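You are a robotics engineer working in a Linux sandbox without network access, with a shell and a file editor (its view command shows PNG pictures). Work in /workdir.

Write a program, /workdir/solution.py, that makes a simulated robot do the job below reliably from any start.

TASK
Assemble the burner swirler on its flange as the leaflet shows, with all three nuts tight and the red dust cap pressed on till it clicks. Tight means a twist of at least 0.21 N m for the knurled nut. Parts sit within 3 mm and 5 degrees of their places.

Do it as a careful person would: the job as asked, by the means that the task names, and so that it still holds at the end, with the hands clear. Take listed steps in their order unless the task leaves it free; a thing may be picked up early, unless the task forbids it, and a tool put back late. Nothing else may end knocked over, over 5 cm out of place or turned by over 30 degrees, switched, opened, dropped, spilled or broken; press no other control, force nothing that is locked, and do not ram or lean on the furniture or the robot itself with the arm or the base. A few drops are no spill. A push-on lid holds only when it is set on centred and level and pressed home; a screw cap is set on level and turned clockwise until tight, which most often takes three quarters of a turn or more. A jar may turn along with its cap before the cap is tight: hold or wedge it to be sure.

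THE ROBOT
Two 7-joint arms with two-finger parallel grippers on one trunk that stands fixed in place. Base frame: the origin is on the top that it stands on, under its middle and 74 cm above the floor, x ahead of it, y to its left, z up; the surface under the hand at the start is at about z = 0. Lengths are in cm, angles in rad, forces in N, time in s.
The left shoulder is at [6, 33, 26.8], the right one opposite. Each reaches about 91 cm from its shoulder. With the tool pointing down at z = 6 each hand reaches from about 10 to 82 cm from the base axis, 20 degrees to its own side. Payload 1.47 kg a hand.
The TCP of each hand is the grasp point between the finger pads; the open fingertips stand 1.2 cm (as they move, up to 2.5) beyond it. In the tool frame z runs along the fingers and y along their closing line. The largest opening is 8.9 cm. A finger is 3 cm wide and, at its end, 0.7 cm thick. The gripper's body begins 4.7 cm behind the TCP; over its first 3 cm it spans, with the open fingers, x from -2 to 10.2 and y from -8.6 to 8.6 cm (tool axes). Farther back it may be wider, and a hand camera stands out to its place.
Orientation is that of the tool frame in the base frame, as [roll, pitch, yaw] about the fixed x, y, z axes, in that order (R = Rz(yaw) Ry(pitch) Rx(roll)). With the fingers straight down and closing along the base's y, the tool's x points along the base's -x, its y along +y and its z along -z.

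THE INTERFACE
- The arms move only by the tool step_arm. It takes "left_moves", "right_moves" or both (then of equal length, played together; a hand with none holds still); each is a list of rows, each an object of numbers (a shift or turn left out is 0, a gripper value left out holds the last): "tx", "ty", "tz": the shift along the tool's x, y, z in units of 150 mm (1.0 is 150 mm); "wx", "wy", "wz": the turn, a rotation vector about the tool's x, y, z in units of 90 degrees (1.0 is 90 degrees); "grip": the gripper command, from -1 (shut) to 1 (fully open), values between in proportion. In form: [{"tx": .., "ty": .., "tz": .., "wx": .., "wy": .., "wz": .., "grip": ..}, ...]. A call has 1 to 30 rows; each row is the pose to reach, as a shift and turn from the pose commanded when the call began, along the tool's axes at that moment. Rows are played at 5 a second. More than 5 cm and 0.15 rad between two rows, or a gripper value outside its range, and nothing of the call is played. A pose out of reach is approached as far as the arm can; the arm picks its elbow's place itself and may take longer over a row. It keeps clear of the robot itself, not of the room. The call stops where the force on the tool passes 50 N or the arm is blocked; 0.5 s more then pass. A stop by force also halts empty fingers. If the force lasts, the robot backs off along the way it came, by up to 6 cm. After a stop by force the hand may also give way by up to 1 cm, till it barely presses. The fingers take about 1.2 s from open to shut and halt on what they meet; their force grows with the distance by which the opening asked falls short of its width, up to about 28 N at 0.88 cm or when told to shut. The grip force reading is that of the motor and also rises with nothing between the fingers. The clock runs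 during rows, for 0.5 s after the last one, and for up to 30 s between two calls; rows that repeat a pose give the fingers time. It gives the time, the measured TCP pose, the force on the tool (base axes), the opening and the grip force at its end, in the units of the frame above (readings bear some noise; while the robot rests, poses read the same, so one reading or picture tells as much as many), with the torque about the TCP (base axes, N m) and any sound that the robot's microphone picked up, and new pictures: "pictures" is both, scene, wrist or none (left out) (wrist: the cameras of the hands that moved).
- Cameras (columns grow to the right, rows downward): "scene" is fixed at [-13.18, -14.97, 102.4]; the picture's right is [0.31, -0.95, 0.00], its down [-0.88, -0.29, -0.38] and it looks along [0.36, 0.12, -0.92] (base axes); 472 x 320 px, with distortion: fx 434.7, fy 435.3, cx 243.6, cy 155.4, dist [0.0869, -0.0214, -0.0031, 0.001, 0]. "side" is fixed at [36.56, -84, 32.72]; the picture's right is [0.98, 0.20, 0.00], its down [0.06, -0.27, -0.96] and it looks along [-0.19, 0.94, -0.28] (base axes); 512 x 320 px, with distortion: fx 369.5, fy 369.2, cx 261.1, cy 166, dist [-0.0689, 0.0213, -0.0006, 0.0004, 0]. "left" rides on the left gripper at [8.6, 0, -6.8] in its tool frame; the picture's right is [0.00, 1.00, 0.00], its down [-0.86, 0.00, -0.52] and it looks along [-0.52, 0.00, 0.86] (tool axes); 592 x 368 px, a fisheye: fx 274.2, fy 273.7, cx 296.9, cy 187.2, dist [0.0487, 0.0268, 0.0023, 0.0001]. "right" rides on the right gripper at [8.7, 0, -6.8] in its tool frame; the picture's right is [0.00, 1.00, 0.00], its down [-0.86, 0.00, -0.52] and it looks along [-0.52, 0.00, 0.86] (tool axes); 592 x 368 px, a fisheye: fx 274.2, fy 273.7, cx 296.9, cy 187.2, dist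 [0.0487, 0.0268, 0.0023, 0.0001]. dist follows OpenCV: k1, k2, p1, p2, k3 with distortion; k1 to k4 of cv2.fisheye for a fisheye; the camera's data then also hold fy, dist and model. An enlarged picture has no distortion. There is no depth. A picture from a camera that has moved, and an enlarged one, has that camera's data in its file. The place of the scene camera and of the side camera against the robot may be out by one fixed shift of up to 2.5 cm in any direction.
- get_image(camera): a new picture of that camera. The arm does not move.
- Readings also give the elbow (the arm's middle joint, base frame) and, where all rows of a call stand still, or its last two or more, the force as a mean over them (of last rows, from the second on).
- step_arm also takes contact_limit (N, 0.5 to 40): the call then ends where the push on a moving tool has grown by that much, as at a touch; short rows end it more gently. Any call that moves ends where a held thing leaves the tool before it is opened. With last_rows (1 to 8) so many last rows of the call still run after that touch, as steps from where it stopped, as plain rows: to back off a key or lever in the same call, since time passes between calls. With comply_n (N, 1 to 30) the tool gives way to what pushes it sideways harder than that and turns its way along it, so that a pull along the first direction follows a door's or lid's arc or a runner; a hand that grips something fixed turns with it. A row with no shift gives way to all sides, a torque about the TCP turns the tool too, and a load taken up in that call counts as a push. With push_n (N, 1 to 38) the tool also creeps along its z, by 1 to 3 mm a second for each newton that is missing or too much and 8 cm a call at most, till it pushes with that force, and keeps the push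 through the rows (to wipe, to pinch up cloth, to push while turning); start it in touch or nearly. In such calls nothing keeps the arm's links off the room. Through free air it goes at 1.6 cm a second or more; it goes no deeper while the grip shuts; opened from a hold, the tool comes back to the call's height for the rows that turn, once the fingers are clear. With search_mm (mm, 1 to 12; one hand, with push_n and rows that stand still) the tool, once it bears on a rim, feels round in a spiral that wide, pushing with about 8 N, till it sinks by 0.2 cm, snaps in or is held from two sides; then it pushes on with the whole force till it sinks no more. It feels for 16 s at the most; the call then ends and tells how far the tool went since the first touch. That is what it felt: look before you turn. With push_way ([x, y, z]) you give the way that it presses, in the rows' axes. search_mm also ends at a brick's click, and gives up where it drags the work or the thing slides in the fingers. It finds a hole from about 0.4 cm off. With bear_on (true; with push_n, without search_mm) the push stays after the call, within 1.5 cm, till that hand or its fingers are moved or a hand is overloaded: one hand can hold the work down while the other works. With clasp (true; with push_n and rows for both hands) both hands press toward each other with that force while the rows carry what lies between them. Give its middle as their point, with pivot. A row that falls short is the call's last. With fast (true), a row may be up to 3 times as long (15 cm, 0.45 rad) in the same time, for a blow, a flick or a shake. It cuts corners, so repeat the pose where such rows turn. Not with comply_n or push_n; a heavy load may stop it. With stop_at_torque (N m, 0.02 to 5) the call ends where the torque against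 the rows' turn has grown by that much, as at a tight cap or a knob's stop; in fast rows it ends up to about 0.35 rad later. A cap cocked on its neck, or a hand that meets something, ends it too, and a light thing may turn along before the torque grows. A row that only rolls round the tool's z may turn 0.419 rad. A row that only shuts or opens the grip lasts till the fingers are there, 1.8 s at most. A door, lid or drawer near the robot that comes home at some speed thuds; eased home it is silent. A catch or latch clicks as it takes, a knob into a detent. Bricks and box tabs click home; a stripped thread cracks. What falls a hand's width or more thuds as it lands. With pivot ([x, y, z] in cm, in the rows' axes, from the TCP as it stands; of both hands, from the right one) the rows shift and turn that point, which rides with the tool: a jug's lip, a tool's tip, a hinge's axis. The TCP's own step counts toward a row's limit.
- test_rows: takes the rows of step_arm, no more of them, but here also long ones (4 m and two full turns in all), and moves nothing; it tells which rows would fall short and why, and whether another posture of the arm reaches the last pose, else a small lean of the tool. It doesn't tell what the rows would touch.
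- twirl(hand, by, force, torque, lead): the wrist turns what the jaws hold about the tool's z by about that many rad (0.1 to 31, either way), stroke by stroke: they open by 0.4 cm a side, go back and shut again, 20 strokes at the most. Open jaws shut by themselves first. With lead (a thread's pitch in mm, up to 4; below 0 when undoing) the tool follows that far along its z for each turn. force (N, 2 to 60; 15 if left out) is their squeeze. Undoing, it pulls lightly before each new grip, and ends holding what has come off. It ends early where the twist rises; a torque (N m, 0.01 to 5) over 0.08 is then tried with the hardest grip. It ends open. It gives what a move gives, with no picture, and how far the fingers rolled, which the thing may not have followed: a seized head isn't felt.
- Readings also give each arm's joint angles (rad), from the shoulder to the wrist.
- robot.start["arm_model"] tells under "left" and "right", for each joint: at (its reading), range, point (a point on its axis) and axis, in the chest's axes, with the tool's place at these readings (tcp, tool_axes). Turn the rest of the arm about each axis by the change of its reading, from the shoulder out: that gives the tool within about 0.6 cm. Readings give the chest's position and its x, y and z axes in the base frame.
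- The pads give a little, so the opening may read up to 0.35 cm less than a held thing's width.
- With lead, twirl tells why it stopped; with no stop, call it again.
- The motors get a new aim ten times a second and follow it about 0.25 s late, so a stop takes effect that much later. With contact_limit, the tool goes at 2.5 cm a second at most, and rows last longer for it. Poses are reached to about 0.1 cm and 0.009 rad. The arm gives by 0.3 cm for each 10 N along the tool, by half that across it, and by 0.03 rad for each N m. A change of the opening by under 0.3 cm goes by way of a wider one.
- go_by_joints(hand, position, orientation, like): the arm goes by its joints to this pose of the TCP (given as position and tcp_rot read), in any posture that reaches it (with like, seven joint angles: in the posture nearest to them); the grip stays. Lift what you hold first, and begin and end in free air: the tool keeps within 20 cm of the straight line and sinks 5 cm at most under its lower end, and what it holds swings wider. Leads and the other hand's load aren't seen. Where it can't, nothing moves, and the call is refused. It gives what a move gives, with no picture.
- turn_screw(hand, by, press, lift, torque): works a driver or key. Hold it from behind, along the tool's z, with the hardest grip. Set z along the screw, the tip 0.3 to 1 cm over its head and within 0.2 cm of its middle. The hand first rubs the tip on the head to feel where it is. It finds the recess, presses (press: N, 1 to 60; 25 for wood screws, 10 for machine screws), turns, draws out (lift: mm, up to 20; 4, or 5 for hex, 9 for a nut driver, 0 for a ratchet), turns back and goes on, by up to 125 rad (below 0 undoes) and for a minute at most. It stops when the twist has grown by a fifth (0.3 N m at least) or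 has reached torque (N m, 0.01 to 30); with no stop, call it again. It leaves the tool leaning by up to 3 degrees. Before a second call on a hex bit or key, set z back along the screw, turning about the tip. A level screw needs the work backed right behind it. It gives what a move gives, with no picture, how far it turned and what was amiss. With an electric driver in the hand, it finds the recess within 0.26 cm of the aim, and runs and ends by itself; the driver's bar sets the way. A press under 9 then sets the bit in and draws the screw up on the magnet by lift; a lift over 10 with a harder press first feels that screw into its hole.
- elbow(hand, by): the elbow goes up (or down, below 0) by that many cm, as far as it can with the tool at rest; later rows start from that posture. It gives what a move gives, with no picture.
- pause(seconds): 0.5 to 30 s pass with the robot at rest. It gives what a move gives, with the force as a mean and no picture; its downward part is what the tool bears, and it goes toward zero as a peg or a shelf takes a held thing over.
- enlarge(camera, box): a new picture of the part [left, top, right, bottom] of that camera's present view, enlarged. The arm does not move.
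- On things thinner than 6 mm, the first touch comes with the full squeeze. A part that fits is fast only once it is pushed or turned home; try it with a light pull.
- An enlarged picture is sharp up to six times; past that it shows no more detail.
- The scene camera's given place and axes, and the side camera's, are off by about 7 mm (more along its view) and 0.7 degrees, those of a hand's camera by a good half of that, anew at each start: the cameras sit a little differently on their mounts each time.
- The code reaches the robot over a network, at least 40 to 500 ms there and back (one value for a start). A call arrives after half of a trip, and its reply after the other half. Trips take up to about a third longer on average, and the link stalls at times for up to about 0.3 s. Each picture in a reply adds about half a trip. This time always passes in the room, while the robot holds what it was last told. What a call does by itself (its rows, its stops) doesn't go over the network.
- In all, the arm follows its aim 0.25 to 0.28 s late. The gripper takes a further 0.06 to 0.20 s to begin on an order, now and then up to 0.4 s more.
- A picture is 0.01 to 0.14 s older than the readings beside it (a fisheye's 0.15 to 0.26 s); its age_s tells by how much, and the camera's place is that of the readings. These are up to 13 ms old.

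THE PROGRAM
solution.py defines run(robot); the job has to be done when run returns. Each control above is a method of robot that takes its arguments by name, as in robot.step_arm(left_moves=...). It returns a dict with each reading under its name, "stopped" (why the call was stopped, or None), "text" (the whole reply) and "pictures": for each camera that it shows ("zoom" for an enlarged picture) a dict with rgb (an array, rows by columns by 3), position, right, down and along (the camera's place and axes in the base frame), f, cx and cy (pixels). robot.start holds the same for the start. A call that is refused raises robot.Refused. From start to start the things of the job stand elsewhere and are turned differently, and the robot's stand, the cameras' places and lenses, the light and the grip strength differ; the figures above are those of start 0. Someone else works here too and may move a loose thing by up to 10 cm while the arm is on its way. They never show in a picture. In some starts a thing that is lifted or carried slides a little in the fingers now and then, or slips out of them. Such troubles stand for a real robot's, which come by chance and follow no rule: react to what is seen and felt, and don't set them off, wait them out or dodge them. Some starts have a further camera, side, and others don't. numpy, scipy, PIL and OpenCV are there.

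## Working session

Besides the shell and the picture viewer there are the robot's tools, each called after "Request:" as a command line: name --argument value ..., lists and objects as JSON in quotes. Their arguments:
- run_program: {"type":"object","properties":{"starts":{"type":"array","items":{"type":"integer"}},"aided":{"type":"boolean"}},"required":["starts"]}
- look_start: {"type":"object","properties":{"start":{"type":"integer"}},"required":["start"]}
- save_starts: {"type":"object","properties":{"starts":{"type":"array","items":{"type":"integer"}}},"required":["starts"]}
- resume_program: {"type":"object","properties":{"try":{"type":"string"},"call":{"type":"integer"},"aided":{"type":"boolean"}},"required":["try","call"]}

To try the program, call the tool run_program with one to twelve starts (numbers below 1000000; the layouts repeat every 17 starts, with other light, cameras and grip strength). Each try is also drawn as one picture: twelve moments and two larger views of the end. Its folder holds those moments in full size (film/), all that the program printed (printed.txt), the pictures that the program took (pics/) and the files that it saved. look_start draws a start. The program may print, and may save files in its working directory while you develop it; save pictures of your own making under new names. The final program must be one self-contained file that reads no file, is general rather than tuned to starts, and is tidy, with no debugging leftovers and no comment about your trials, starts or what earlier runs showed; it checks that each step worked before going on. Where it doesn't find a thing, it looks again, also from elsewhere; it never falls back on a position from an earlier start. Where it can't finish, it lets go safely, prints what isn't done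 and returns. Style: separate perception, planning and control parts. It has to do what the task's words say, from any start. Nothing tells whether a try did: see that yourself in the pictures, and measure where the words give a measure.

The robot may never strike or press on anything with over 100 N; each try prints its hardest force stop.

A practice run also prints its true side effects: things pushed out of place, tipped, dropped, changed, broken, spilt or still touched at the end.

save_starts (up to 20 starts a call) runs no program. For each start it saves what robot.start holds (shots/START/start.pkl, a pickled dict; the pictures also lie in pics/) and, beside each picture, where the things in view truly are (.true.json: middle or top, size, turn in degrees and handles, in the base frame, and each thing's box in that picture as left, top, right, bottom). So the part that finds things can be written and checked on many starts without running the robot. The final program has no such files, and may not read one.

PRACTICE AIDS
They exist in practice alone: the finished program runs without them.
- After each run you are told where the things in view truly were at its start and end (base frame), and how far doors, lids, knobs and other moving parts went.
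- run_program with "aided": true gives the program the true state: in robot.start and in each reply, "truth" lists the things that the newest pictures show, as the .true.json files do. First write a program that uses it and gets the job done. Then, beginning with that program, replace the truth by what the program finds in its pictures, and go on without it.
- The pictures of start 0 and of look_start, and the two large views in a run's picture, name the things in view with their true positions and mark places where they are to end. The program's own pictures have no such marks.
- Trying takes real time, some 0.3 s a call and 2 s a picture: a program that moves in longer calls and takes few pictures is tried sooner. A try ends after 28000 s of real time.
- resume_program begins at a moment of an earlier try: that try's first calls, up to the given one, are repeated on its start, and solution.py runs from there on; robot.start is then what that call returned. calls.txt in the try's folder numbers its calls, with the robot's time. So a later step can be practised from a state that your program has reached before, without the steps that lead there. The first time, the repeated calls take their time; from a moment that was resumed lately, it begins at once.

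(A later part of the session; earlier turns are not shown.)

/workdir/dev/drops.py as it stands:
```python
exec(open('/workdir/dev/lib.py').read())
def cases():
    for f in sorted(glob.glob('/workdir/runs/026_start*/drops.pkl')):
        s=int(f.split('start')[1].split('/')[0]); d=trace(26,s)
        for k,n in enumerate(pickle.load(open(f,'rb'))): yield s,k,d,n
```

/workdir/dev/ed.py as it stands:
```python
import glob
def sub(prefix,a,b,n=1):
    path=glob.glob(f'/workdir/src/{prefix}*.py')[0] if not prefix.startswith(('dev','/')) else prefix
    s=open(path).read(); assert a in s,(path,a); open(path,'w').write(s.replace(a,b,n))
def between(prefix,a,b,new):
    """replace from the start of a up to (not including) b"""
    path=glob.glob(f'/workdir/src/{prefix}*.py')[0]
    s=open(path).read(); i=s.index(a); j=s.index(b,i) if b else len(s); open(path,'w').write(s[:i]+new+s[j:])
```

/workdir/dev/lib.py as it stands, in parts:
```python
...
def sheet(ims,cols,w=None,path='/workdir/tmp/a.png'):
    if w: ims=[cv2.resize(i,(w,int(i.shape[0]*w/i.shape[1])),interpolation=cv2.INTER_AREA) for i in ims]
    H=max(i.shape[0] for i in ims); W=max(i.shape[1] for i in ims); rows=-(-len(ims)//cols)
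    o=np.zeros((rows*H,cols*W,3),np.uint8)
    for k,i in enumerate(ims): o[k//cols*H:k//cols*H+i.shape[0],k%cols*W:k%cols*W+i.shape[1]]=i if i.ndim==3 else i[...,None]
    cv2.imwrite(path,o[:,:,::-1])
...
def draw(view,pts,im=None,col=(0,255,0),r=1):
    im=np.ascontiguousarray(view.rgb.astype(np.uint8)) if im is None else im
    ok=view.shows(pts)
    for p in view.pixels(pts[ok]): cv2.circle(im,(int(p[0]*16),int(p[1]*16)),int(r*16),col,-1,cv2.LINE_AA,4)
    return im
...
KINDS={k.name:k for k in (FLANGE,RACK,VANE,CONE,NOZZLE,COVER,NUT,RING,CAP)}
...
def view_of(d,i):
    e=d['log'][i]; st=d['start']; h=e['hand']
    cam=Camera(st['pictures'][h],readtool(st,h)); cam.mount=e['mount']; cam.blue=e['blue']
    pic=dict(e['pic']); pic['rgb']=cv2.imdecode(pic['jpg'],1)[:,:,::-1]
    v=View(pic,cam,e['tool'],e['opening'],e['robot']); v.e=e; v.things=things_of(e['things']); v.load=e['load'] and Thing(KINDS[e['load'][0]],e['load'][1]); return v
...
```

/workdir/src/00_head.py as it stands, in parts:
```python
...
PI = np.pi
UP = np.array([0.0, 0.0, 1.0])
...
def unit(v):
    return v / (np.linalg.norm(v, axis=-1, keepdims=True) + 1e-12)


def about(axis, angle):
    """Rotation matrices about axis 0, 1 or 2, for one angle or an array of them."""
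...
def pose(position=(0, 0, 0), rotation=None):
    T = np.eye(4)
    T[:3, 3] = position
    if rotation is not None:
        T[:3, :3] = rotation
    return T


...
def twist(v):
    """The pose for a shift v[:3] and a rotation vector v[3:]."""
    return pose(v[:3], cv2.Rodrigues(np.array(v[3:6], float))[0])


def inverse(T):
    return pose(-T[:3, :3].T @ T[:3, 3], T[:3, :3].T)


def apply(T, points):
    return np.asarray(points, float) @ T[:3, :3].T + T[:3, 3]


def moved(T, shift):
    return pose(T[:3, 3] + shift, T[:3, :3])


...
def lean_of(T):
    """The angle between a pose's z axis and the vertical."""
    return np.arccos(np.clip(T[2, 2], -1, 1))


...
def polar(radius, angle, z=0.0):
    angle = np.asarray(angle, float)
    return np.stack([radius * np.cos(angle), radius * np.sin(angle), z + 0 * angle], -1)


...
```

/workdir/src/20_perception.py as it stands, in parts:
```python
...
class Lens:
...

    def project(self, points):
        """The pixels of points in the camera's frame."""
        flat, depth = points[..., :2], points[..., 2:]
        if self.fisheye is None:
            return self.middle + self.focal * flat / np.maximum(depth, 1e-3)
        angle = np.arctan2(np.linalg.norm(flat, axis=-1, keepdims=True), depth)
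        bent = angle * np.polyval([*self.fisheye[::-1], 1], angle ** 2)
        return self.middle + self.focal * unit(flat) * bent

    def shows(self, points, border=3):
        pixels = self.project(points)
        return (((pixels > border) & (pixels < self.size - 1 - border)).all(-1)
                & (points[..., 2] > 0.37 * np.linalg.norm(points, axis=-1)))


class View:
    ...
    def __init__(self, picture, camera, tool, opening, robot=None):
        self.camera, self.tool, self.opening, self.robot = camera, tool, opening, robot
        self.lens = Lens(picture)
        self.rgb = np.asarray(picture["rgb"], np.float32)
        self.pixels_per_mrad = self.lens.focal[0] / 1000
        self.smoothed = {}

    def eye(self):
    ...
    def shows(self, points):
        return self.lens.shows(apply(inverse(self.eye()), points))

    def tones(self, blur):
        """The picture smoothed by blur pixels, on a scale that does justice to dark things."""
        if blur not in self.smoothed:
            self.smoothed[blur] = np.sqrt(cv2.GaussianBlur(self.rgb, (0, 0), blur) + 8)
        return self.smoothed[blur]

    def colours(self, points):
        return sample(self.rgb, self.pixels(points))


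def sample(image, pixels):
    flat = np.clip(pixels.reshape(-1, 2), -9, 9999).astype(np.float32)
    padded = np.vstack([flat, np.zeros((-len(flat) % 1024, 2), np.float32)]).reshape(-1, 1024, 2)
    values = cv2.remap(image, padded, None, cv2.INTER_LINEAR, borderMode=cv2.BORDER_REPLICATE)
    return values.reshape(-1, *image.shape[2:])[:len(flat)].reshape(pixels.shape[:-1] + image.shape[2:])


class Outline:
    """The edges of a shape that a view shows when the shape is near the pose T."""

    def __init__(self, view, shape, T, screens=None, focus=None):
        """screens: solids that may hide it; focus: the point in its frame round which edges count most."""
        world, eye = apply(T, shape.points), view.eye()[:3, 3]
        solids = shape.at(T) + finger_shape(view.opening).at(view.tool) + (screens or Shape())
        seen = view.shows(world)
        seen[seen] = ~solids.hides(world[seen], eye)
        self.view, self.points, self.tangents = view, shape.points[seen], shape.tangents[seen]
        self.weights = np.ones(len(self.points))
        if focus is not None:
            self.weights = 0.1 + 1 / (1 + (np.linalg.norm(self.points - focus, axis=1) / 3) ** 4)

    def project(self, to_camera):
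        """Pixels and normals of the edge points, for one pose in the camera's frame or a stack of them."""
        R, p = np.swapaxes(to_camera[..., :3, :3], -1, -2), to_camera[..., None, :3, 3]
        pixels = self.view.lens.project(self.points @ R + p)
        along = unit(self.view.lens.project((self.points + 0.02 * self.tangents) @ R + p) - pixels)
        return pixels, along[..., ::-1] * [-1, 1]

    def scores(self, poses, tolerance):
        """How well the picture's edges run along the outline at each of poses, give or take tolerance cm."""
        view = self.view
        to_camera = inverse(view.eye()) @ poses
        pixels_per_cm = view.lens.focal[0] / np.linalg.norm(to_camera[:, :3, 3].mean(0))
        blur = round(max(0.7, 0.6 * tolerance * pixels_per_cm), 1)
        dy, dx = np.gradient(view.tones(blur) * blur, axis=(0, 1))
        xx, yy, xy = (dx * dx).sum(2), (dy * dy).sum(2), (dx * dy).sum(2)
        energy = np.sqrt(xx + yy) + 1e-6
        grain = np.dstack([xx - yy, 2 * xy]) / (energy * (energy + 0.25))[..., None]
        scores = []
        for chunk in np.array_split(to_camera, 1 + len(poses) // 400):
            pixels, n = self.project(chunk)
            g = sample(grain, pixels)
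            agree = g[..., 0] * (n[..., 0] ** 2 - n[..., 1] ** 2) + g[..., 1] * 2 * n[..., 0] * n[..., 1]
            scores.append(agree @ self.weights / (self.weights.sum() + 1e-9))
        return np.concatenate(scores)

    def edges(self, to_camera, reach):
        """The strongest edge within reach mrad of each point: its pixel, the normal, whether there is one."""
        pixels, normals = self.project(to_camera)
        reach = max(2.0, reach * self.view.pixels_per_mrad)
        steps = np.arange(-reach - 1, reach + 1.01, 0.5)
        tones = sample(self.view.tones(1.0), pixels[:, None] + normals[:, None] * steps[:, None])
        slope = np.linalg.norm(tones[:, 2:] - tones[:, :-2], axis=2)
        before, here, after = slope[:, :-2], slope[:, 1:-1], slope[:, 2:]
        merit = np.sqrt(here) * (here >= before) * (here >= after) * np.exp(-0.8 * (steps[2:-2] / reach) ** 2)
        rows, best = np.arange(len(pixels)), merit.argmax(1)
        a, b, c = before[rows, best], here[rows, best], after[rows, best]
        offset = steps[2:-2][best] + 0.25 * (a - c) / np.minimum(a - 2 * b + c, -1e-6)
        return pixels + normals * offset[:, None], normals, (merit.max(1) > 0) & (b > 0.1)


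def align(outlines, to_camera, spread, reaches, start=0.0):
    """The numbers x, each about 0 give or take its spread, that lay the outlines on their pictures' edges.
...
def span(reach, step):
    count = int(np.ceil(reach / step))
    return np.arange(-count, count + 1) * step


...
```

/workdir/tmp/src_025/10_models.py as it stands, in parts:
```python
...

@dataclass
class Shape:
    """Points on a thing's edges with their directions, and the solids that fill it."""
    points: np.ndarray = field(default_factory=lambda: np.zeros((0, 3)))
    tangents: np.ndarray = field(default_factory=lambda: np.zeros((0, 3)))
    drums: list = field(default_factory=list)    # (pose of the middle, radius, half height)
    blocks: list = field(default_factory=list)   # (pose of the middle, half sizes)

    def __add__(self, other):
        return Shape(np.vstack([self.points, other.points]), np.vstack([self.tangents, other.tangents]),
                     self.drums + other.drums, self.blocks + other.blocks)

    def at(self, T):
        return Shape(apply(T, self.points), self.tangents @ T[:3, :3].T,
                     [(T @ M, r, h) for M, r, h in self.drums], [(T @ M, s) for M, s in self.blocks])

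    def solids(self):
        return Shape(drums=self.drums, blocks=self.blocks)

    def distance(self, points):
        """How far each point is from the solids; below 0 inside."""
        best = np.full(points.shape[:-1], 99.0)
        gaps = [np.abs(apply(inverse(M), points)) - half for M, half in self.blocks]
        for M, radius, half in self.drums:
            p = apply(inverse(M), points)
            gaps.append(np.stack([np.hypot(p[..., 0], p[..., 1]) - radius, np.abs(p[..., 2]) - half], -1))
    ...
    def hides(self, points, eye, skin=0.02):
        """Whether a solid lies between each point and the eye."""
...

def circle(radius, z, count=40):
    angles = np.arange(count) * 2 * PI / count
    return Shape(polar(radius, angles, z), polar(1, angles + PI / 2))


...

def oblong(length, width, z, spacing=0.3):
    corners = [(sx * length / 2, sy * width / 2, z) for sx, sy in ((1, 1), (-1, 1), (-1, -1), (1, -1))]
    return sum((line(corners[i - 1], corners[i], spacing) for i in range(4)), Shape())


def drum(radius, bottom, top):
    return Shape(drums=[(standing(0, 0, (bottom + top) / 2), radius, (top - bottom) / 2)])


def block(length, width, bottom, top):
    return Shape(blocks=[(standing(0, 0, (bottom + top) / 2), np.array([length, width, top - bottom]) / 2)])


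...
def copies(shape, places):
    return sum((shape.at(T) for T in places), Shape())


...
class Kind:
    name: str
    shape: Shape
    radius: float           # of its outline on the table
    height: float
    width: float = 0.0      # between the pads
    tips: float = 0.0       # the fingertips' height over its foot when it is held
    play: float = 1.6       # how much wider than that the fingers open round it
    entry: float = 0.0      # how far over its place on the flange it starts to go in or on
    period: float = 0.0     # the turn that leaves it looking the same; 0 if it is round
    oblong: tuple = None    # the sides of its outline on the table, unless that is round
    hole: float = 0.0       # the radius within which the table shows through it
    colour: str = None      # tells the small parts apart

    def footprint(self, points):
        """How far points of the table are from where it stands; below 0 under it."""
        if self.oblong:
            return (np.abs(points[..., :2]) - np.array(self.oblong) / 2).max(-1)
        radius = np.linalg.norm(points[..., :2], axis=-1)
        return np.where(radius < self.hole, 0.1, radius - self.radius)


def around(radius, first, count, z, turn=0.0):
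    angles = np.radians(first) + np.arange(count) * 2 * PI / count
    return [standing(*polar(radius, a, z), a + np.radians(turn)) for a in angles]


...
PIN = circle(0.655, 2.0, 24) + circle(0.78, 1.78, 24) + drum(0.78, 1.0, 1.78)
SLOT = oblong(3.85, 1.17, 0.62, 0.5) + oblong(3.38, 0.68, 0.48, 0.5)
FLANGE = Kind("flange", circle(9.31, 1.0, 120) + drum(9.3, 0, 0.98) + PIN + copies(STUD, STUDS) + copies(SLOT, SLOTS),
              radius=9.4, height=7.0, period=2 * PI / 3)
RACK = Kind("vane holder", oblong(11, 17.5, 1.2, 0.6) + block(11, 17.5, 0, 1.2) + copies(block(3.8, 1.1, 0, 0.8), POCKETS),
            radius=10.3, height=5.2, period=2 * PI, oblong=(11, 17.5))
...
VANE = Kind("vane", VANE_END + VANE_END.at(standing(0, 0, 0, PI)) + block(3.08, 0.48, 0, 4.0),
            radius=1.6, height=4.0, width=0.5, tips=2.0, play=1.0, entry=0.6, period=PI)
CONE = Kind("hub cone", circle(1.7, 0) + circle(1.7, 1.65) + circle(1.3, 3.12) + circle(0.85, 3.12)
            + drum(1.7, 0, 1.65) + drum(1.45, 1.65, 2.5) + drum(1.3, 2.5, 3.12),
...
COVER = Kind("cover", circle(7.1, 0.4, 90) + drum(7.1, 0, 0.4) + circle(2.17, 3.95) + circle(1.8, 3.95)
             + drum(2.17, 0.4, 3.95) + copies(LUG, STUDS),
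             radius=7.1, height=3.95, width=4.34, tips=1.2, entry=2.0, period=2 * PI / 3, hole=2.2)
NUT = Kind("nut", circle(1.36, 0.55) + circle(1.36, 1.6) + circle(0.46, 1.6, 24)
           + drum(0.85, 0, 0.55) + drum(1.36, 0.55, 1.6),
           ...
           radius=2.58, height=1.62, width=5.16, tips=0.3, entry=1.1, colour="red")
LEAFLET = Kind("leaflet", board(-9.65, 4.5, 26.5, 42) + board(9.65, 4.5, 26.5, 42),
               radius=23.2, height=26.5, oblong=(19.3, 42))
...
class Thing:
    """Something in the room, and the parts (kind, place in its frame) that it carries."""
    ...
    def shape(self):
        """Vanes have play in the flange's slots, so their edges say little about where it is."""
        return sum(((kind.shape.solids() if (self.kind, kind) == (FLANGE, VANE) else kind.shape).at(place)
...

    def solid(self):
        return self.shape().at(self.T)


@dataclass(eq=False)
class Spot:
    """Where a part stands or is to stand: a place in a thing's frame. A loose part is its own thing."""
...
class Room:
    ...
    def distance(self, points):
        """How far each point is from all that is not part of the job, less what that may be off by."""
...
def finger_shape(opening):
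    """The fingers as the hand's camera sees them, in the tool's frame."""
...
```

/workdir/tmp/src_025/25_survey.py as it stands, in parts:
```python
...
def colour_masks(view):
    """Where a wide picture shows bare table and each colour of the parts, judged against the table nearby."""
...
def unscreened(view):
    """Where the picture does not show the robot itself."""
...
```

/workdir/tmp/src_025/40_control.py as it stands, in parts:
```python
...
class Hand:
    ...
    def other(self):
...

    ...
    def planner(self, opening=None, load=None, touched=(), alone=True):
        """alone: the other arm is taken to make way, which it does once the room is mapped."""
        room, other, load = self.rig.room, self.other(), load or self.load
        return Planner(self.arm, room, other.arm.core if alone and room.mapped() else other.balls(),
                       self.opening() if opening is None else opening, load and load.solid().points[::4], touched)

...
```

View /workdir/tmp/a.png

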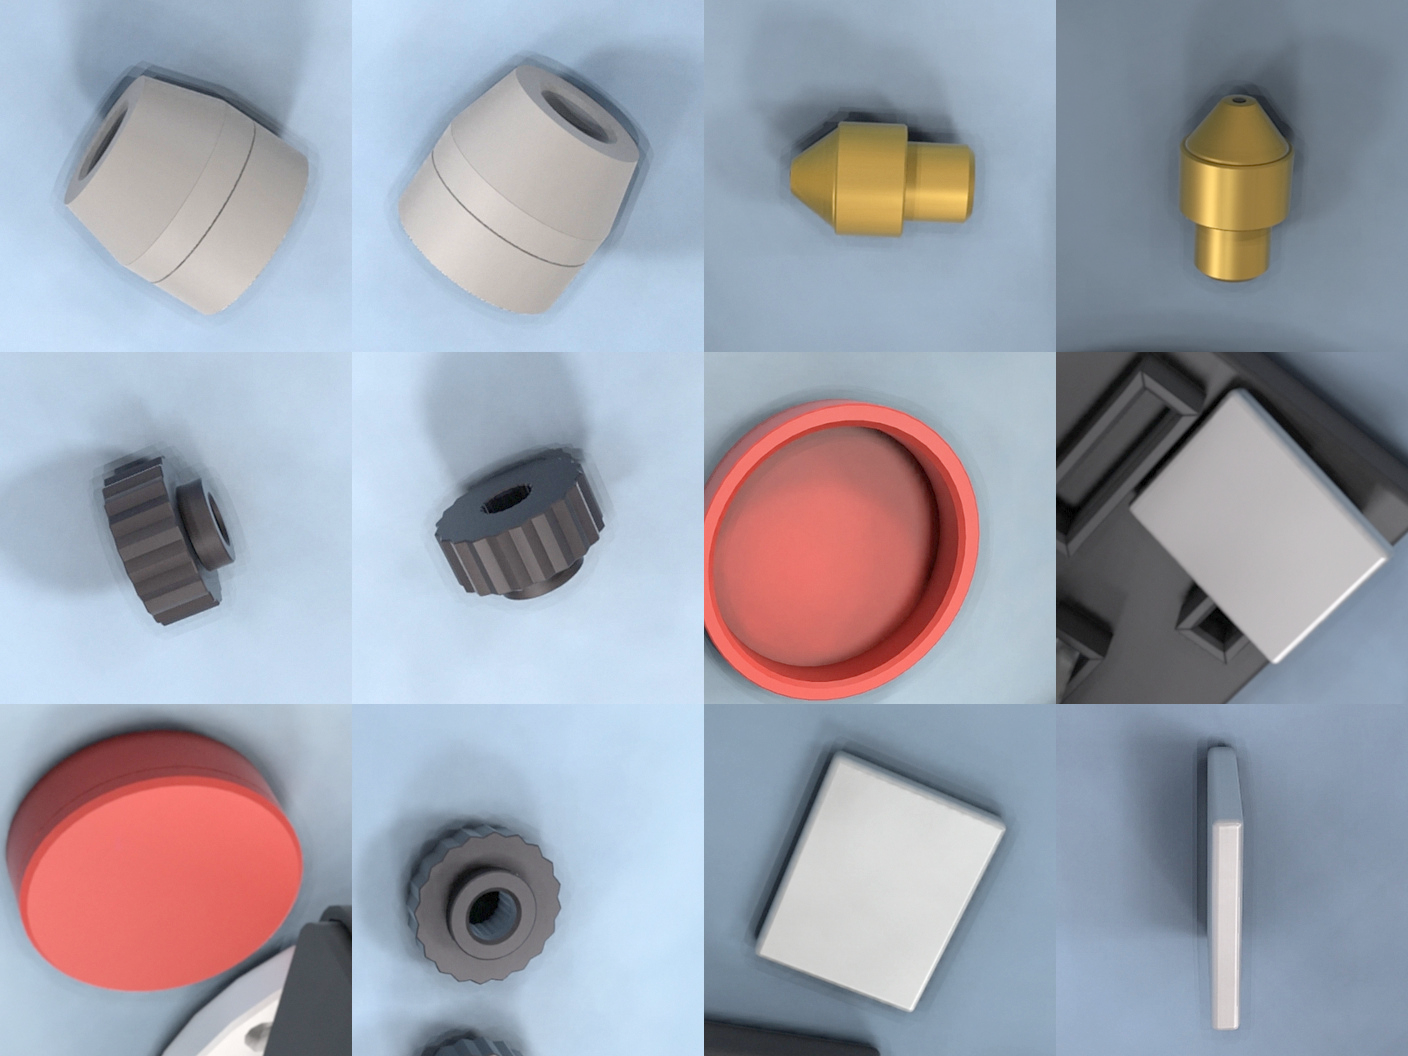

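```bash
cd /workdir; python3 - <<'E'
exec(open('dev/ed.py').read())
between('10','@dataclass\nclass Shape','    def solids(self)','''@dataclass
class Shape:
    """Points on a thing's edges, and the solids that fill it.

    Each edge row holds the point, the edge's direction and, on a curved side that only shows in outline, its normal."""
    edges: np.ndarray = field(default_factory=lambda: np.zeros((0, 3, 3)))
    drums: list = field(default_factory=list)    # (pose of the middle, radius, half height)
    blocks: list = field(default_factory=list)   # (pose of the middle, half sizes)

    @property
    def points(self):
        return self.edges[:, 0]

    def __add__(self, other):
        return Shape(np.vstack([self.edges, other.edges]), self.drums + other.drums, self.blocks + other.blocks)

    def at(self, T):
        return Shape(self.edges @ T[:3, :3].T + np.outer([1, 0, 0], T[:3, 3]),
                     [(T @ M, r, h) for M, r, h in self.drums], [(T @ M, s) for M, s in self.blocks])

    def corners(self):
        """Some points that span it."""
        return self.points[~self.edges[:, 2].any(1)][::3]

''')
between('10','def circle(','def oblong(','''def edges(points, directions, normals=0.0):
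    return Shape(np.stack(np.broadcast_arrays(points, directions, normals), -2).reshape(-1, 3, 3))


def circle(radius, z, count=40):
    angles = np.arange(count) * 2 * PI / count
    return edges(polar(radius, angles, z), polar(1, angles + PI / 2))


def line(a, b, spacing=0.3):
    a, b = np.array(a, float), np.array(b, float)
    count = max(3, int(np.linalg.norm(b - a) / spacing))
    return edges(a + (b - a) * (np.arange(count)[:, None] + 0.5) / count, unit(b - a))


FACETS = 36


def side(lower, upper):
    """The curved side between two circles, each given as (radius, z)."""
    meridian = line((lower[0], 0, lower[1]), (upper[0], 0, upper[1]), 0.25)
    meridian.edges[:, 2] = np.cross([0, 1, 0], meridian.edges[:, 1])
    return copies(meridian, around(0.0, 0, FACETS, 0.0))


''')
between('10','CONE = Kind','LUG =','''CONE = Kind("hub cone", circle(1.7, 0) + circle(0.85, 0, 24) + circle(1.7, 1.65) + circle(1.3, 3.15) + circle(0.85, 3.15)
            + side((1.7, 0), (1.7, 1.65)) + side((1.7, 1.65), (1.3, 3.15))
            + drum(1.7, 0, 1.65) + drum(1.45, 1.65, 2.5) + drum(1.3, 2.5, 3.15),
            radius=1.7, height=3.2, width=3.4, waist=(0, 1.65), tips=0.3, play=1.0, entry=1.0, colour="grey")
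NOZZLE = Kind("nozzle", circle(0.65, 0, 24) + circle(1.0, 1.2) + circle(1.0, 2.35) + circle(0.3, 3.2, 16)
              + circle(0.13, 3.2, 12) + side((0.65, 0), (0.65, 1.2)) + side((1.0, 1.2), (1.0, 2.35))
              + side((0.87, 2.42), (0.3, 3.2)) + drum(0.65, 0, 1.2) + drum(1.0, 1.2, 2.35) + drum(0.5, 2.35, 2.9),
              radius=1.0, height=3.2, width=2.0, waist=(1.2, 2.35), tips=1.4, play=1.2, entry=1.15, colour="brass")
''')
between('10','NUT = Kind','LEAFLET =','''NUT = Kind("nut", circle(0.85, 0, 24) + circle(0.48, 0, 16) + circle(1.36, 0.55) + circle(1.36, 1.6) + circle(0.46, 1.6, 24)
           + side((0.85, 0), (0.85, 0.55)) + side((1.36, 0.55), (1.36, 1.6)) + drum(0.85, 0, 0.55) + drum(1.36, 0.55, 1.6),
           radius=1.36, height=1.6, width=2.72, waist=(0.55, 1.6), tips=0.45, entry=0.55, colour="black")
RING = Kind("copper ring", circle(2.78, 0, 48) + circle(2.78, 0.9, 48) + circle(2.3, 0, 48) + circle(2.3, 0.9, 48)
            + side((2.78, 0), (2.78, 0.9)) + drum(2.78, 0, 0.9),
            radius=2.78, height=0.9, width=5.56, waist=(0, 0.9), tips=0.2, entry=3.5, hole=2.2, reversible=True, colour="copper")
CAP = Kind("dust cap", circle(2.58, 0, 48) + circle(2.23, 0, 48) + circle(2.56, 1.52, 48) + side((2.58, 0), (2.58, 1.5))
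           + drum(2.56, 0, 1.52),
           radius=2.58, height=1.62, width=5.16, waist=(0, 1.5), tips=0.3, entry=1.1, colour="red")
''')
sub('10','radius=1.6, height=4.0, width=0.5, tips=2.0, play=1.0, entry=0.6, period=PI)','radius=1.6, height=4.0, width=0.5, waist=(0, 4.0), tips=2.0, play=1.0, entry=0.6, period=PI, reversible=True,\n            colour="grey")')
sub('10','radius=7.1, height=3.95, width=4.34, tips','radius=7.1, height=3.95, width=4.34, waist=(0.6, 3.95), tips')
sub('10','    tips: float = 0.0 ','    waist: tuple = None     # the heights between which it is that wide\n    tips: float = 0.0 ')
sub('10','    oblong: tuple = None','    reversible: bool = False    # whether it is the same upside down\n    oblong: tuple = None')
sub('10','oblong(3.38, 0.68, 0.48, 0.5)\n','oblong(3.38, 0.68, 0.48, 0.5) + block(3.8, 1.1, 0, 0.45)\n')
between('20','class Outline','    def project(self','''class Outline:
    """The edges of a shape that a view shows when the shape is near the pose T."""

    def __init__(self, view, shape, T, screens=None, focus=None):
        """screens: solids that may hide it; focus: the point in its frame round which edges count most."""
        world, eye = shape.at(T), view.eye()[:3, 3]
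        seen = np.abs((world.edges[:, 2] * unit(eye - world.points)).sum(1)) < PI / FACETS
        seen[seen] = view.shows(world.points[seen])
        seen[seen] = ~(world + view.fingers + (screens or Shape())).hides(world.points[seen], eye)
        self.view, self.points, self.tangents = view, shape.points[seen], shape.edges[seen, 1]
        self.weights = np.ones(len(self.points))
        if focus is not None:
            self.weights = 0.1 + 1 / (1 + (np.linalg.norm(self.points - focus, axis=1) / 3) ** 4)

''')
between('20','        blur = round(max(0.7, 0.6','    def edges(self','''        grain = view.grain(round(max(0.7, 0.6 * tolerance * pixels_per_cm), 1))
        scores = []
        for chunk in np.array_split(to_camera, 1 + len(poses) // 400):
            pixels, normals = self.project(chunk)
            scores.append((sample(grain, pixels) * doubled(normals)).sum(-1) @ self.weights / (self.weights.sum() + 1e-9))
        return np.concatenate(scores)

''')
sub('20','''    def colours(self, points):
        return sample(self.rgb, self.pixels(points))
''','''    def grain(self, blur):
        """The direction of the picture's edges, doubled; of length 1 at a clear edge."""
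        dy, dx = np.gradient(self.tones(blur) * blur, axis=(0, 1))
        xx, yy, xy = (dx * dx).sum(2), (dy * dy).sum(2), (dx * dy).sum(2)
        energy = np.sqrt(xx + yy) + 1e-6
        return np.dstack([xx - yy, 2 * xy]) / (energy * (energy + 0.25))[..., None]


def doubled(directions):
    """Directions in a picture with their angle doubled, so that opposite ones are the same."""
    x, y = directions[..., 0], directions[..., 1]
    return np.stack([x * x - y * y, 2 * x * y], -1)
''')
sub('20','        self.smoothed = {}\n','        self.fingers = finger_shape(opening).at(tool)\n        self.smoothed = {}\n')
sub('40','load.solid().points[::4]','load.solid().corners()')
sub('10','''    def solid(self):
        return self.shape().at(self.T)
''','''    def solid(self):
        return self.shape().at(self.T)

    def middle(self):
        return apply(self.T, self.kind.height / 2 * UP)
''')
E
cat > src/27_loose.py <<'E'


# ======================================================================
# Perception of a part that has fallen: it may lie anywhere, any way round
# ======================================================================

def hull(view, points):
    return cv2.convexHull(view.pixels(points).astype(np.float32)).round().astype(np.int32)


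def accounted_for(view, known):
    """Where a picture is expected to show edges: at all of the known shape but the inside of its large top faces."""
    mask = np.zeros(view.rgb.shape[:2], np.uint8)
    solids = [(M, circle(r, 0, 32).points, h) for M, r, h in known.drums]
    solids += [(M, oblong(*2 * half[:2], 0, 1.0, corners=True).points, half[2]) for M, half in known.blocks]
    for M, rim, h in sorted(solids, key=lambda solid: solid[0][2, 3] + solid[2]):
        top, bottom = apply(M, rim + h * UP), apply(M, rim - h * UP)
        if view.shows(top).any():
            cv2.fillConvexPoly(mask, hull(view, np.vstack([top, bottom])), 1)
            if np.abs(rim[:, :2]).max(0).min() > 4 and h < 1:
                cv2.fillConvexPoly(mask, hull(view, top - 0.15 * unit(top - top.mean(0))), 0)
    for pixel in view.pixels(known.points[view.shows(known.points)]):
        cv2.circle(mask, tuple(pixel.round().astype(int)), 1, 1, -1)
    return cv2.dilate(mask, cv2.getStructuringElement(cv2.MORPH_ELLIPSE, (5, 5))) > 0


def likely_places(views, room, kind, known, near):
    """Points at which several wide views show something that the known shape does not account for, likeliest first."""
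    cells = np.stack(np.meshgrid(*[np.arange(0, length, 0.7) for length in room.size], np.arange(0.5, 8.5, 0.7)), -1)
    cells = apply(room.table, cells.reshape(-1, 3))
    cells = cells[(cells[:, 2] < 2.7) | (known.solids().distance(cells * [1, 1, 0]) < 2)]
    cells = cells[(known.distance(cells) > 0.1) & (room.distance(cells) > -0.5)]
    size, total, count = max(kind.radius, kind.height / 2), np.zeros(len(cells)), np.zeros(len(cells))
    for view in views:
        masks, free = colour_masks(view), unscreened(view)
        open_ = free & ~accounted_for(view, known + room.fixtures.near())
        strange = np.linalg.norm(view.grain(0.8), axis=2)
        blur = 0.5 * size * view.lens.focal[0] / view.eye()[2, 3]
        mean = cv2.GaussianBlur(np.dstack([strange * open_, open_, free]).astype(np.float32), (0, 0), blur)
        shown = view.shows(cells)
        strength, share, seen = sample(mean, view.pixels(cells[shown])).T
        total[shown] += seen * np.log(strength / (share + 0.2) + 0.02)
        count[shown] += seen
    score = np.exp((total + 0.7 * np.log(0.05)) / (count + 0.7))
    score /= 1 + (np.linalg.norm((cells - near)[:, :2], axis=1) / 25) ** 2
    places = []
    while score.max() > 0.05 and len(places) < 6:
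        places.append((cells[score.argmax()], score.max()))
        score[np.linalg.norm((cells - places[-1][0])[:, :2], axis=1) < size + 1.5] = 0
    return places


def attitudes(kind):
    """Rotations that cover the ways in which a part can come to rest."""
    step = min(0.26, 0.7 / kind.radius)
    steepest = 0.2 if kind is COVER else PI / 2 if kind.reversible else PI
    for lean in np.linspace(0, steepest, int(steepest / step) + 1):
        for azimuth in np.linspace(0, 2 * PI, max(1, int(2 * PI * np.sin(lean) / step)), endpoint=False):
            for spin in np.arange(0, kind.period or step, step):
                yield about(2, azimuth) @ about(1, lean) @ about(2, spin - azimuth)


def rough_poses(views, kind, middle, known):
    """Poses, best first, of a part whose middle is within a few cm of middle, from close views."""
    cell, half = 0.22, int(np.hypot(kind.radius + 2.3 * (kind is COVER), kind.height / 2) / 0.22 * 1.3) + 1
    cells = middle + np.stack(np.meshgrid(*[span(2.4, 0.24)] * 3), -1).reshape(-1, 3)
    cells = cells[(cells[:, 2] > 0) & (known.distance(cells) > 0.1)]
    maps = []
    for view in views:
        scale = cell * view.lens.focal[0] / np.linalg.norm(view.eye()[:3, 3] - middle)
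        grain = cv2.GaussianBlur(view.grain(max(0.7, 0.12 * scale)), (0, 0), 0.7 * scale)
        grain = cv2.resize(grain, None, fx=1 / scale, fy=1 / scale, interpolation=cv2.INTER_AREA)
        grain /= np.linalg.norm(grain, axis=2, keepdims=True) + 0.08
        index = np.clip((view.pixels(cells) / scale).astype(int), 0, np.array(grain.shape[1::-1]) - 1)
        maps.append((view, scale, np.pad(grain, ((half, half), (half, half), (0, 0))), index[:, 1], index[:, 0]))
    ranked = []
    for R in attitudes(kind):
        T, scores = pose(middle - R @ (kind.height / 2 * UP), R), 0
        for view, scale, grain, rows, columns in maps:
            pixels, normals = Outline(view, kind.shape, T).project(inverse(view.eye()) @ T)
            spots = np.clip(((pixels - view.pixels(middle)) / scale).round().astype(int) + half, 0, 2 * half)
            template = np.zeros((2 * half + 1, 2 * half + 1, 2), np.float32)
            np.add.at(template, (spots[:, 1], spots[:, 0]), doubled(normals) / (len(spots) + 10))
            scores = scores + cv2.matchTemplate(grain, template, cv2.TM_CCORR)[rows, columns]
        scores[cells[:, 2] - middle[2] + apply(T, kind.shape.points)[:, 2].min() < -0.5] = 0
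        ranked.append((scores.max(), moved(T, cells[scores.argmax()] - middle)))
    return [T for _, T in sorted(ranked, key=lambda entry: -entry[0])]


def settle_pose(views, kind, T, known):
    """A part's pose near T that fits close views; and which points of its outlines then lie on an edge."""
    for reaches in ((24, 16, 10), (10, 7, 5, 4)):
        pivot = pose(apply(T, kind.height / 2 * UP))

        def placed(x):
            return pivot @ twist(x) @ inverse(pivot) @ T

        x, hits = align([Outline(view, kind.shape, T, known) for view in views],
                        lambda x, outline: inverse(outline.view.eye()) @ placed(x), [0.4] * 3 + [0.2] * 3, reaches)
        T = placed(x)
    return T, np.concatenate(hits)


def locate_anyhow(views, kind, middle, known):
    """The pose of a part whose middle is within a few cm of middle, and the share of its edges that close views show."""
    known, fits = known.near(middle), [(0.0, 0.0, pose(middle))]
    body = kind.shape.corners()

    def depth(T):
        points = apply(T, (body + 0.0))
        return -min(known.distance(points).min(), points[:, 2].min())

    for T in [T for T in rough_poses(views, kind, middle, known)[:150] if depth(T) < 0.6][:24]:
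        T, hits = settle_pose(views, kind, T, known)
        if depth(T) < 0.3 and len(hits) > 15 * len(views):
            fits.append(((hits - 0.5).sum(), hits.mean(), T))
    _, quality, T = max(fits, key=lambda fit: fit[0])
    if kind.reversible and T[2, 2] < 0:
        T = T @ pose(kind.height * UP, about(0, PI))
    return T, quality
E
python3 - <<'E'
exec(open('/workdir/dev/ed.py').read())
sub('10','''    def corners(self):''','''    def near(self, point, reach=12.0):
        """Its solids that come within reach of a point."""
        return Shape(drums=[solid for solid in self.drums if Shape(drums=[solid]).distance(point) < reach],
                     blocks=[solid for solid in self.blocks if Shape(blocks=[solid]).distance(point) < reach])

    def corners(self):''')
E
cat > dev/t_loose.py <<'E'
exec(open('/workdir/dev/drops.py').read())
sel=sys.argv[1:]
out={}; ims=[]; rng=np.random.default_rng(0); last=None
for s,k,d,n in cases():
    if s!=last: found=[]; last=s
    if not n['close'] or sel and not any(x in (n['kind'].split()[-1],f'{s}.{k}',str(s)) for x in sel): continue
    kind=KINDS[n['kind']]; vs=[view_of(d,i) for i in n['close']]
    things=[t for t in vs[0].things if abs(t.T[2,3])<1e-6 and t.kind in(FLANGE,RACK,COVER)]+found
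    known=sum((t.solid() for t in things),Shape())
    t0=time.time(); T,q=locate_anyhow(vs,kind,n['centre']+rng.uniform(-1,1,3),known)
    th=Thing(kind,T); found.append(th); out[s,k]=T
    print(f'{s}.{k}',kind.name.split()[-1],len(vs),'q%.2f err %.2f lean %.0f %.0fs'%(q,np.linalg.norm(th.middle()-n['centre']),np.degrees(lean_of(T)),time.time()-t0),flush=True)
    v=vs[0]; im=cv2.resize(draw(v,apply(T,Outline(v,kind.shape,T).points),r=3),(180,180),interpolation=cv2.INTER_AREA); cv2.putText(im,f'{s}.{k}',(2,14),0,.5,(255,255,0),1); ims.append(im)
sheet(ims,10,path='/workdir/tmp/l_%s.png'%'_'.join(sel)); pickle.dump(out,open('/workdir/tmp/loose_%s.pkl'%'_'.join(sel),'wb'))
E
export OMP_NUM_THREADS=1; (timeout 560 python3 dev/t_loose.py 18 20 21 22 24 26 > tmp/l1.txt 2>&1 & timeout 560 python3 dev/t_loose.py 27 28 29 31 32 > tmp/l2.txt 2>&1; wait); paste tmp/l1.txt tmp/l2.txt
```

```text
Traceback (most recent call last):	Traceback (most recent call last):
  File "/workdir/dev/t_loose.py", line 10, in <module>	  File "/workdir/dev/t_loose.py", line 10, in <module>
    t0=time.time(); T,q=locate_anyhow(vs,kind,n['centre']+rng.uniform(-1,1,3),known)	    t0=time.time(); T,q=locate_anyhow(vs,kind,n['centre']+rng.uniform(-1,1,3),known)
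  File "/workdir/src/27_loose.py", line 113, in locate_anyhow	  File "/workdir/src/27_loose.py", line 113, in locate_anyhow
    for T in [T for T in rough_poses(views, kind, middle, known)[:150] if depth(T) < 0.6][:24]:	    for T in [T for T in rough_poses(views, kind, middle, known)[:150] if depth(T) < 0.6][:24]:
  File "/workdir/src/27_loose.py", line 84, in rough_poses	  File "/workdir/src/27_loose.py", line 84, in rough_poses
    scores = scores + cv2.matchTemplate(grain, template, cv2.TM_CCORR)[rows, columns]	    scores = scores + cv2.matchTemplate(grain, template, cv2.TM_CCORR)[rows, columns]
cv2.error: OpenCV(4.12.0) /io/opencv/modules/imgproc/src/templmatch.cpp:1168: error: (-215:Assertion failed) (depth == CV_8U || depth == CV_32F) && type == _templ.type() && _img.dims() <= 2 in function 'matchTemplate'	cv2.error: OpenCV(4.12.0) /io/opencv/modules/imgproc/src/templmatch.cpp:1168: error: (-215:Assertion failed) (depth == CV_8U || depth == CV_32F) && type == _templ.type() && _img.dims() <= 2 in function 'matchTemplate'
	
```

```bash
cd /workdir; python3 - <<'E'
exec(open('dev/ed.py').read())
sub('20','np.gradient(self.tones(blur) * blur, axis=(0, 1))','np.gradient(self.tones(blur) * float(blur), axis=(0, 1))')
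E
export OMP_NUM_THREADS=1; (timeout 560 python3 dev/t_loose.py 18 20 21 22 24 26 > tmp/l1.txt 2>&1 & timeout 560 python3 dev/t_loose.py 27 28 29 31 32 > tmp/l2.txt 2>&1; wait); paste tmp/l1.txt tmp/l2.txt | cut -c1-200
```

```text
18.0 cone 4 q0.87 err 0.06 lean 90 4s	27.0 cone 4 q0.89 err 0.08 lean 104 5s
18.1 nozzle 4 q0.97 err 0.09 lean 89 4s	27.1 nozzle 4 q0.80 err 0.57 lean 11 5s
18.3 cap 4 q0.98 err 0.04 lean 2 3s	27.2 nut 4 q0.91 err 0.04 lean 175 4s
18.4 vane 4 q0.97 err 0.03 lean 0 14s	27.3 cap 4 q0.98 err 0.15 lean 2 4s
18.5 vane 4 q0.99 err 0.05 lean 90 14s	27.4 vane 4 q0.79 err 2.06 lean 90 13s
18.6 vane 4 q0.97 err 0.11 lean 90 13s	27.5 vane 4 q0.96 err 0.10 lean 66 15s
20.0 cone 4 q0.90 err 0.09 lean 106 4s	27.6 vane 4 q0.00 err 1.14 lean 0 13s
20.1 nut 4 q0.77 err 0.39 lean 156 3s	28.0 cone 4 q0.93 err 0.11 lean 1 5s
20.3 vane 4 q0.99 err 0.14 lean 89 13s	28.1 nozzle 4 q0.96 err 0.05 lean 90 4s
20.4 vane 4 q0.92 err 0.07 lean 1 13s	28.2 nut 4 q1.00 err 0.03 lean 1 4s
20.5 vane 4 q0.98 err 0.09 lean 90 15s	28.4 vane 4 q0.98 err 0.12 lean 88 14s
21.0 cone 4 q0.97 err 0.09 lean 0 4s	28.5 vane 4 q0.95 err 0.03 lean 1 12s
21.1 nozzle 4 q0.95 err 0.09 lean 89 3s	28.6 vane 4 q0.99 err 0.10 lean 89 12s
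21.3 cap 4 q0.99 err 0.13 lean 179 4s	29.0 cone 4 q0.97 err 0.11 lean 0 5s
21.4 vane 4 q0.70 err 1.70 lean 80 14s	29.1 nozzle 4 q0.94 err 0.04 lean 89 4s
21.5 vane 4 q0.96 err 0.10 lean 89 13s	29.2 nut 4 q0.97 err 0.06 lean 178 4s
21.6 vane 4 q0.98 err 0.08 lean 66 14s	29.3 vane 4 q0.67 err 2.61 lean 85 12s
22.0 cone 4 q0.88 err 0.05 lean 108 4s	29.4 vane 4 q0.72 err 0.22 lean 80 11s
22.1 nozzle 4 q0.72 err 0.57 lean 154 3s	29.5 vane 4 q0.93 err 0.05 lean 90 16s
22.3 cap 4 q0.98 err 0.13 lean 2 3s	31.0 cone 4 q0.95 err 0.10 lean 0 4s
22.4 vane 4 q0.98 err 0.04 lean 90 10s	31.1 nozzle 4 q0.94 err 0.03 lean 89 3s
22.5 vane 4 q0.97 err 0.06 lean 89 12s	31.2 nut 4 q0.99 err 0.05 lean 1 3s
22.6 vane 4 q0.93 err 0.05 lean 0 14s	31.3 cap 4 q0.95 err 0.23 lean 2 3s
24.0 nozzle 3 q0.96 err 0.11 lean 89 3s	32.0 cone 4 q0.94 err 0.10 lean 96 4s
24.2 cap 4 q0.98 err 0.12 lean 2 4s	32.2 cap 4 q0.98 err 0.13 lean 3 4s
24.3 vane 4 q0.92 err 0.08 lean 66 13s	32.3 vane 4 q0.71 err 2.21 lean 90 11s
26.0 cone 2 q0.94 err 0.03 lean 105 2s	32.4 vane 4 q0.94 err 0.03 lean 1 11s
26.2 cap 4 q0.95 err 0.12 lean 2 4s	32.5 vane 4 q0.98 err 0.05 lean 90 13s
26.3 vane 4 q0.98 err 0.11 lean 88 14s	
26.4 vane 4 q0.99 err 0.11 lean 89 13s	
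26.5 vane 4 q1.00 err 0.12 lean 90 14s	
```

```bash
cd /workdir; python3 - <<'E'
exec(open('dev/ed.py').read())
sub('27','''    cell, half = 0.22, int(np.hypot(kind.radius + 2.3 * (kind is COVER), kind.height / 2) / 0.22 * 1.3) + 1
    cells = middle + np.stack(np.meshgrid(*[span(2.4, 0.24)] * 3), -1).reshape(-1, 3)
''','''    cell = np.clip(0.08 * kind.size(), 0.12, 0.3)
    half = int(1.25 * kind.size() / cell) + 1
    cells = middle + np.stack(np.meshgrid(*[span(2.0 + 0.2 * kind.size(), 1.1 * cell)] * 3), -1).reshape(-1, 3)
''')
sub('27','step = min(0.26, 0.7 / kind.radius)','step = min(0.26 if kind.period else 0.2, 0.7 / kind.size())')
sub('27','for reaches in ((24, 16, 10), (10, 7, 5, 4)):','for reaches in ((16, 12, 9), (9, 7, 5, 4)):')
sub('27','depth(T) < 0.6]','depth(T) < 0.75]')
sub('27','if depth(T) < 0.3 and','if depth(T) < 0.5 and known.distance(apply(T, kind.height / 2 * UP)) > 0.1 and')
sub('10','''    def footprint(self, points):''','''    def size(self):
        """How far it reaches from its middle."""
        return np.linalg.norm(self.shape.points - self.height / 2 * UP, axis=1).max()

    def footprint(self, points):''')
E
export OMP_NUM_THREADS=1; (timeout 560 python3 dev/t_loose.py 18 20 21 22 24 26 > tmp/l1.txt 2>&1 & timeout 560 python3 dev/t_loose.py 27 28 29 31 32 > tmp/l2.txt 2>&1; wait); cat tmp/l1.txt tmp/l2.txt | awk '{if (substr($4,2)+0<0.9 || $6+0>0.16) print}'; python3 - <<'E'
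import cv2,glob,numpy as np
a=[cv2.imread(f) for f in ('/workdir/tmp/l_18_20_21_22_24_26.png','/workdir/tmp/l_27_28_29_31_32.png')]
cv2.imwrite('/workdir/tmp/a.png',np.vstack(a))
E
```

```text
18.0 cone 4 q0.87 err 0.06 lean 90 5s
20.0 cone 4 q0.89 err 0.09 lean 106 6s
21.4 vane 4 q0.73 err 2.91 lean 70 11s
22.0 cone 4 q0.89 err 0.05 lean 108 4s
22.4 vane 4 q0.67 err 3.05 lean 44 10s
27.0 cone 4 q0.88 err 0.08 lean 104 5s
27.3 cap 4 q0.97 err 0.17 lean 2 4s
27.6 vane 4 q0.66 err 2.37 lean 59 14s
29.3 vane 4 q0.72 err 2.83 lean 78 14s
29.4 vane 4 q0.70 err 3.42 lean 88 14s
31.3 cap 4 q0.94 err 0.22 lean 1 4s
32.3 vane 4 q0.70 err 2.06 lean 88 12s
```

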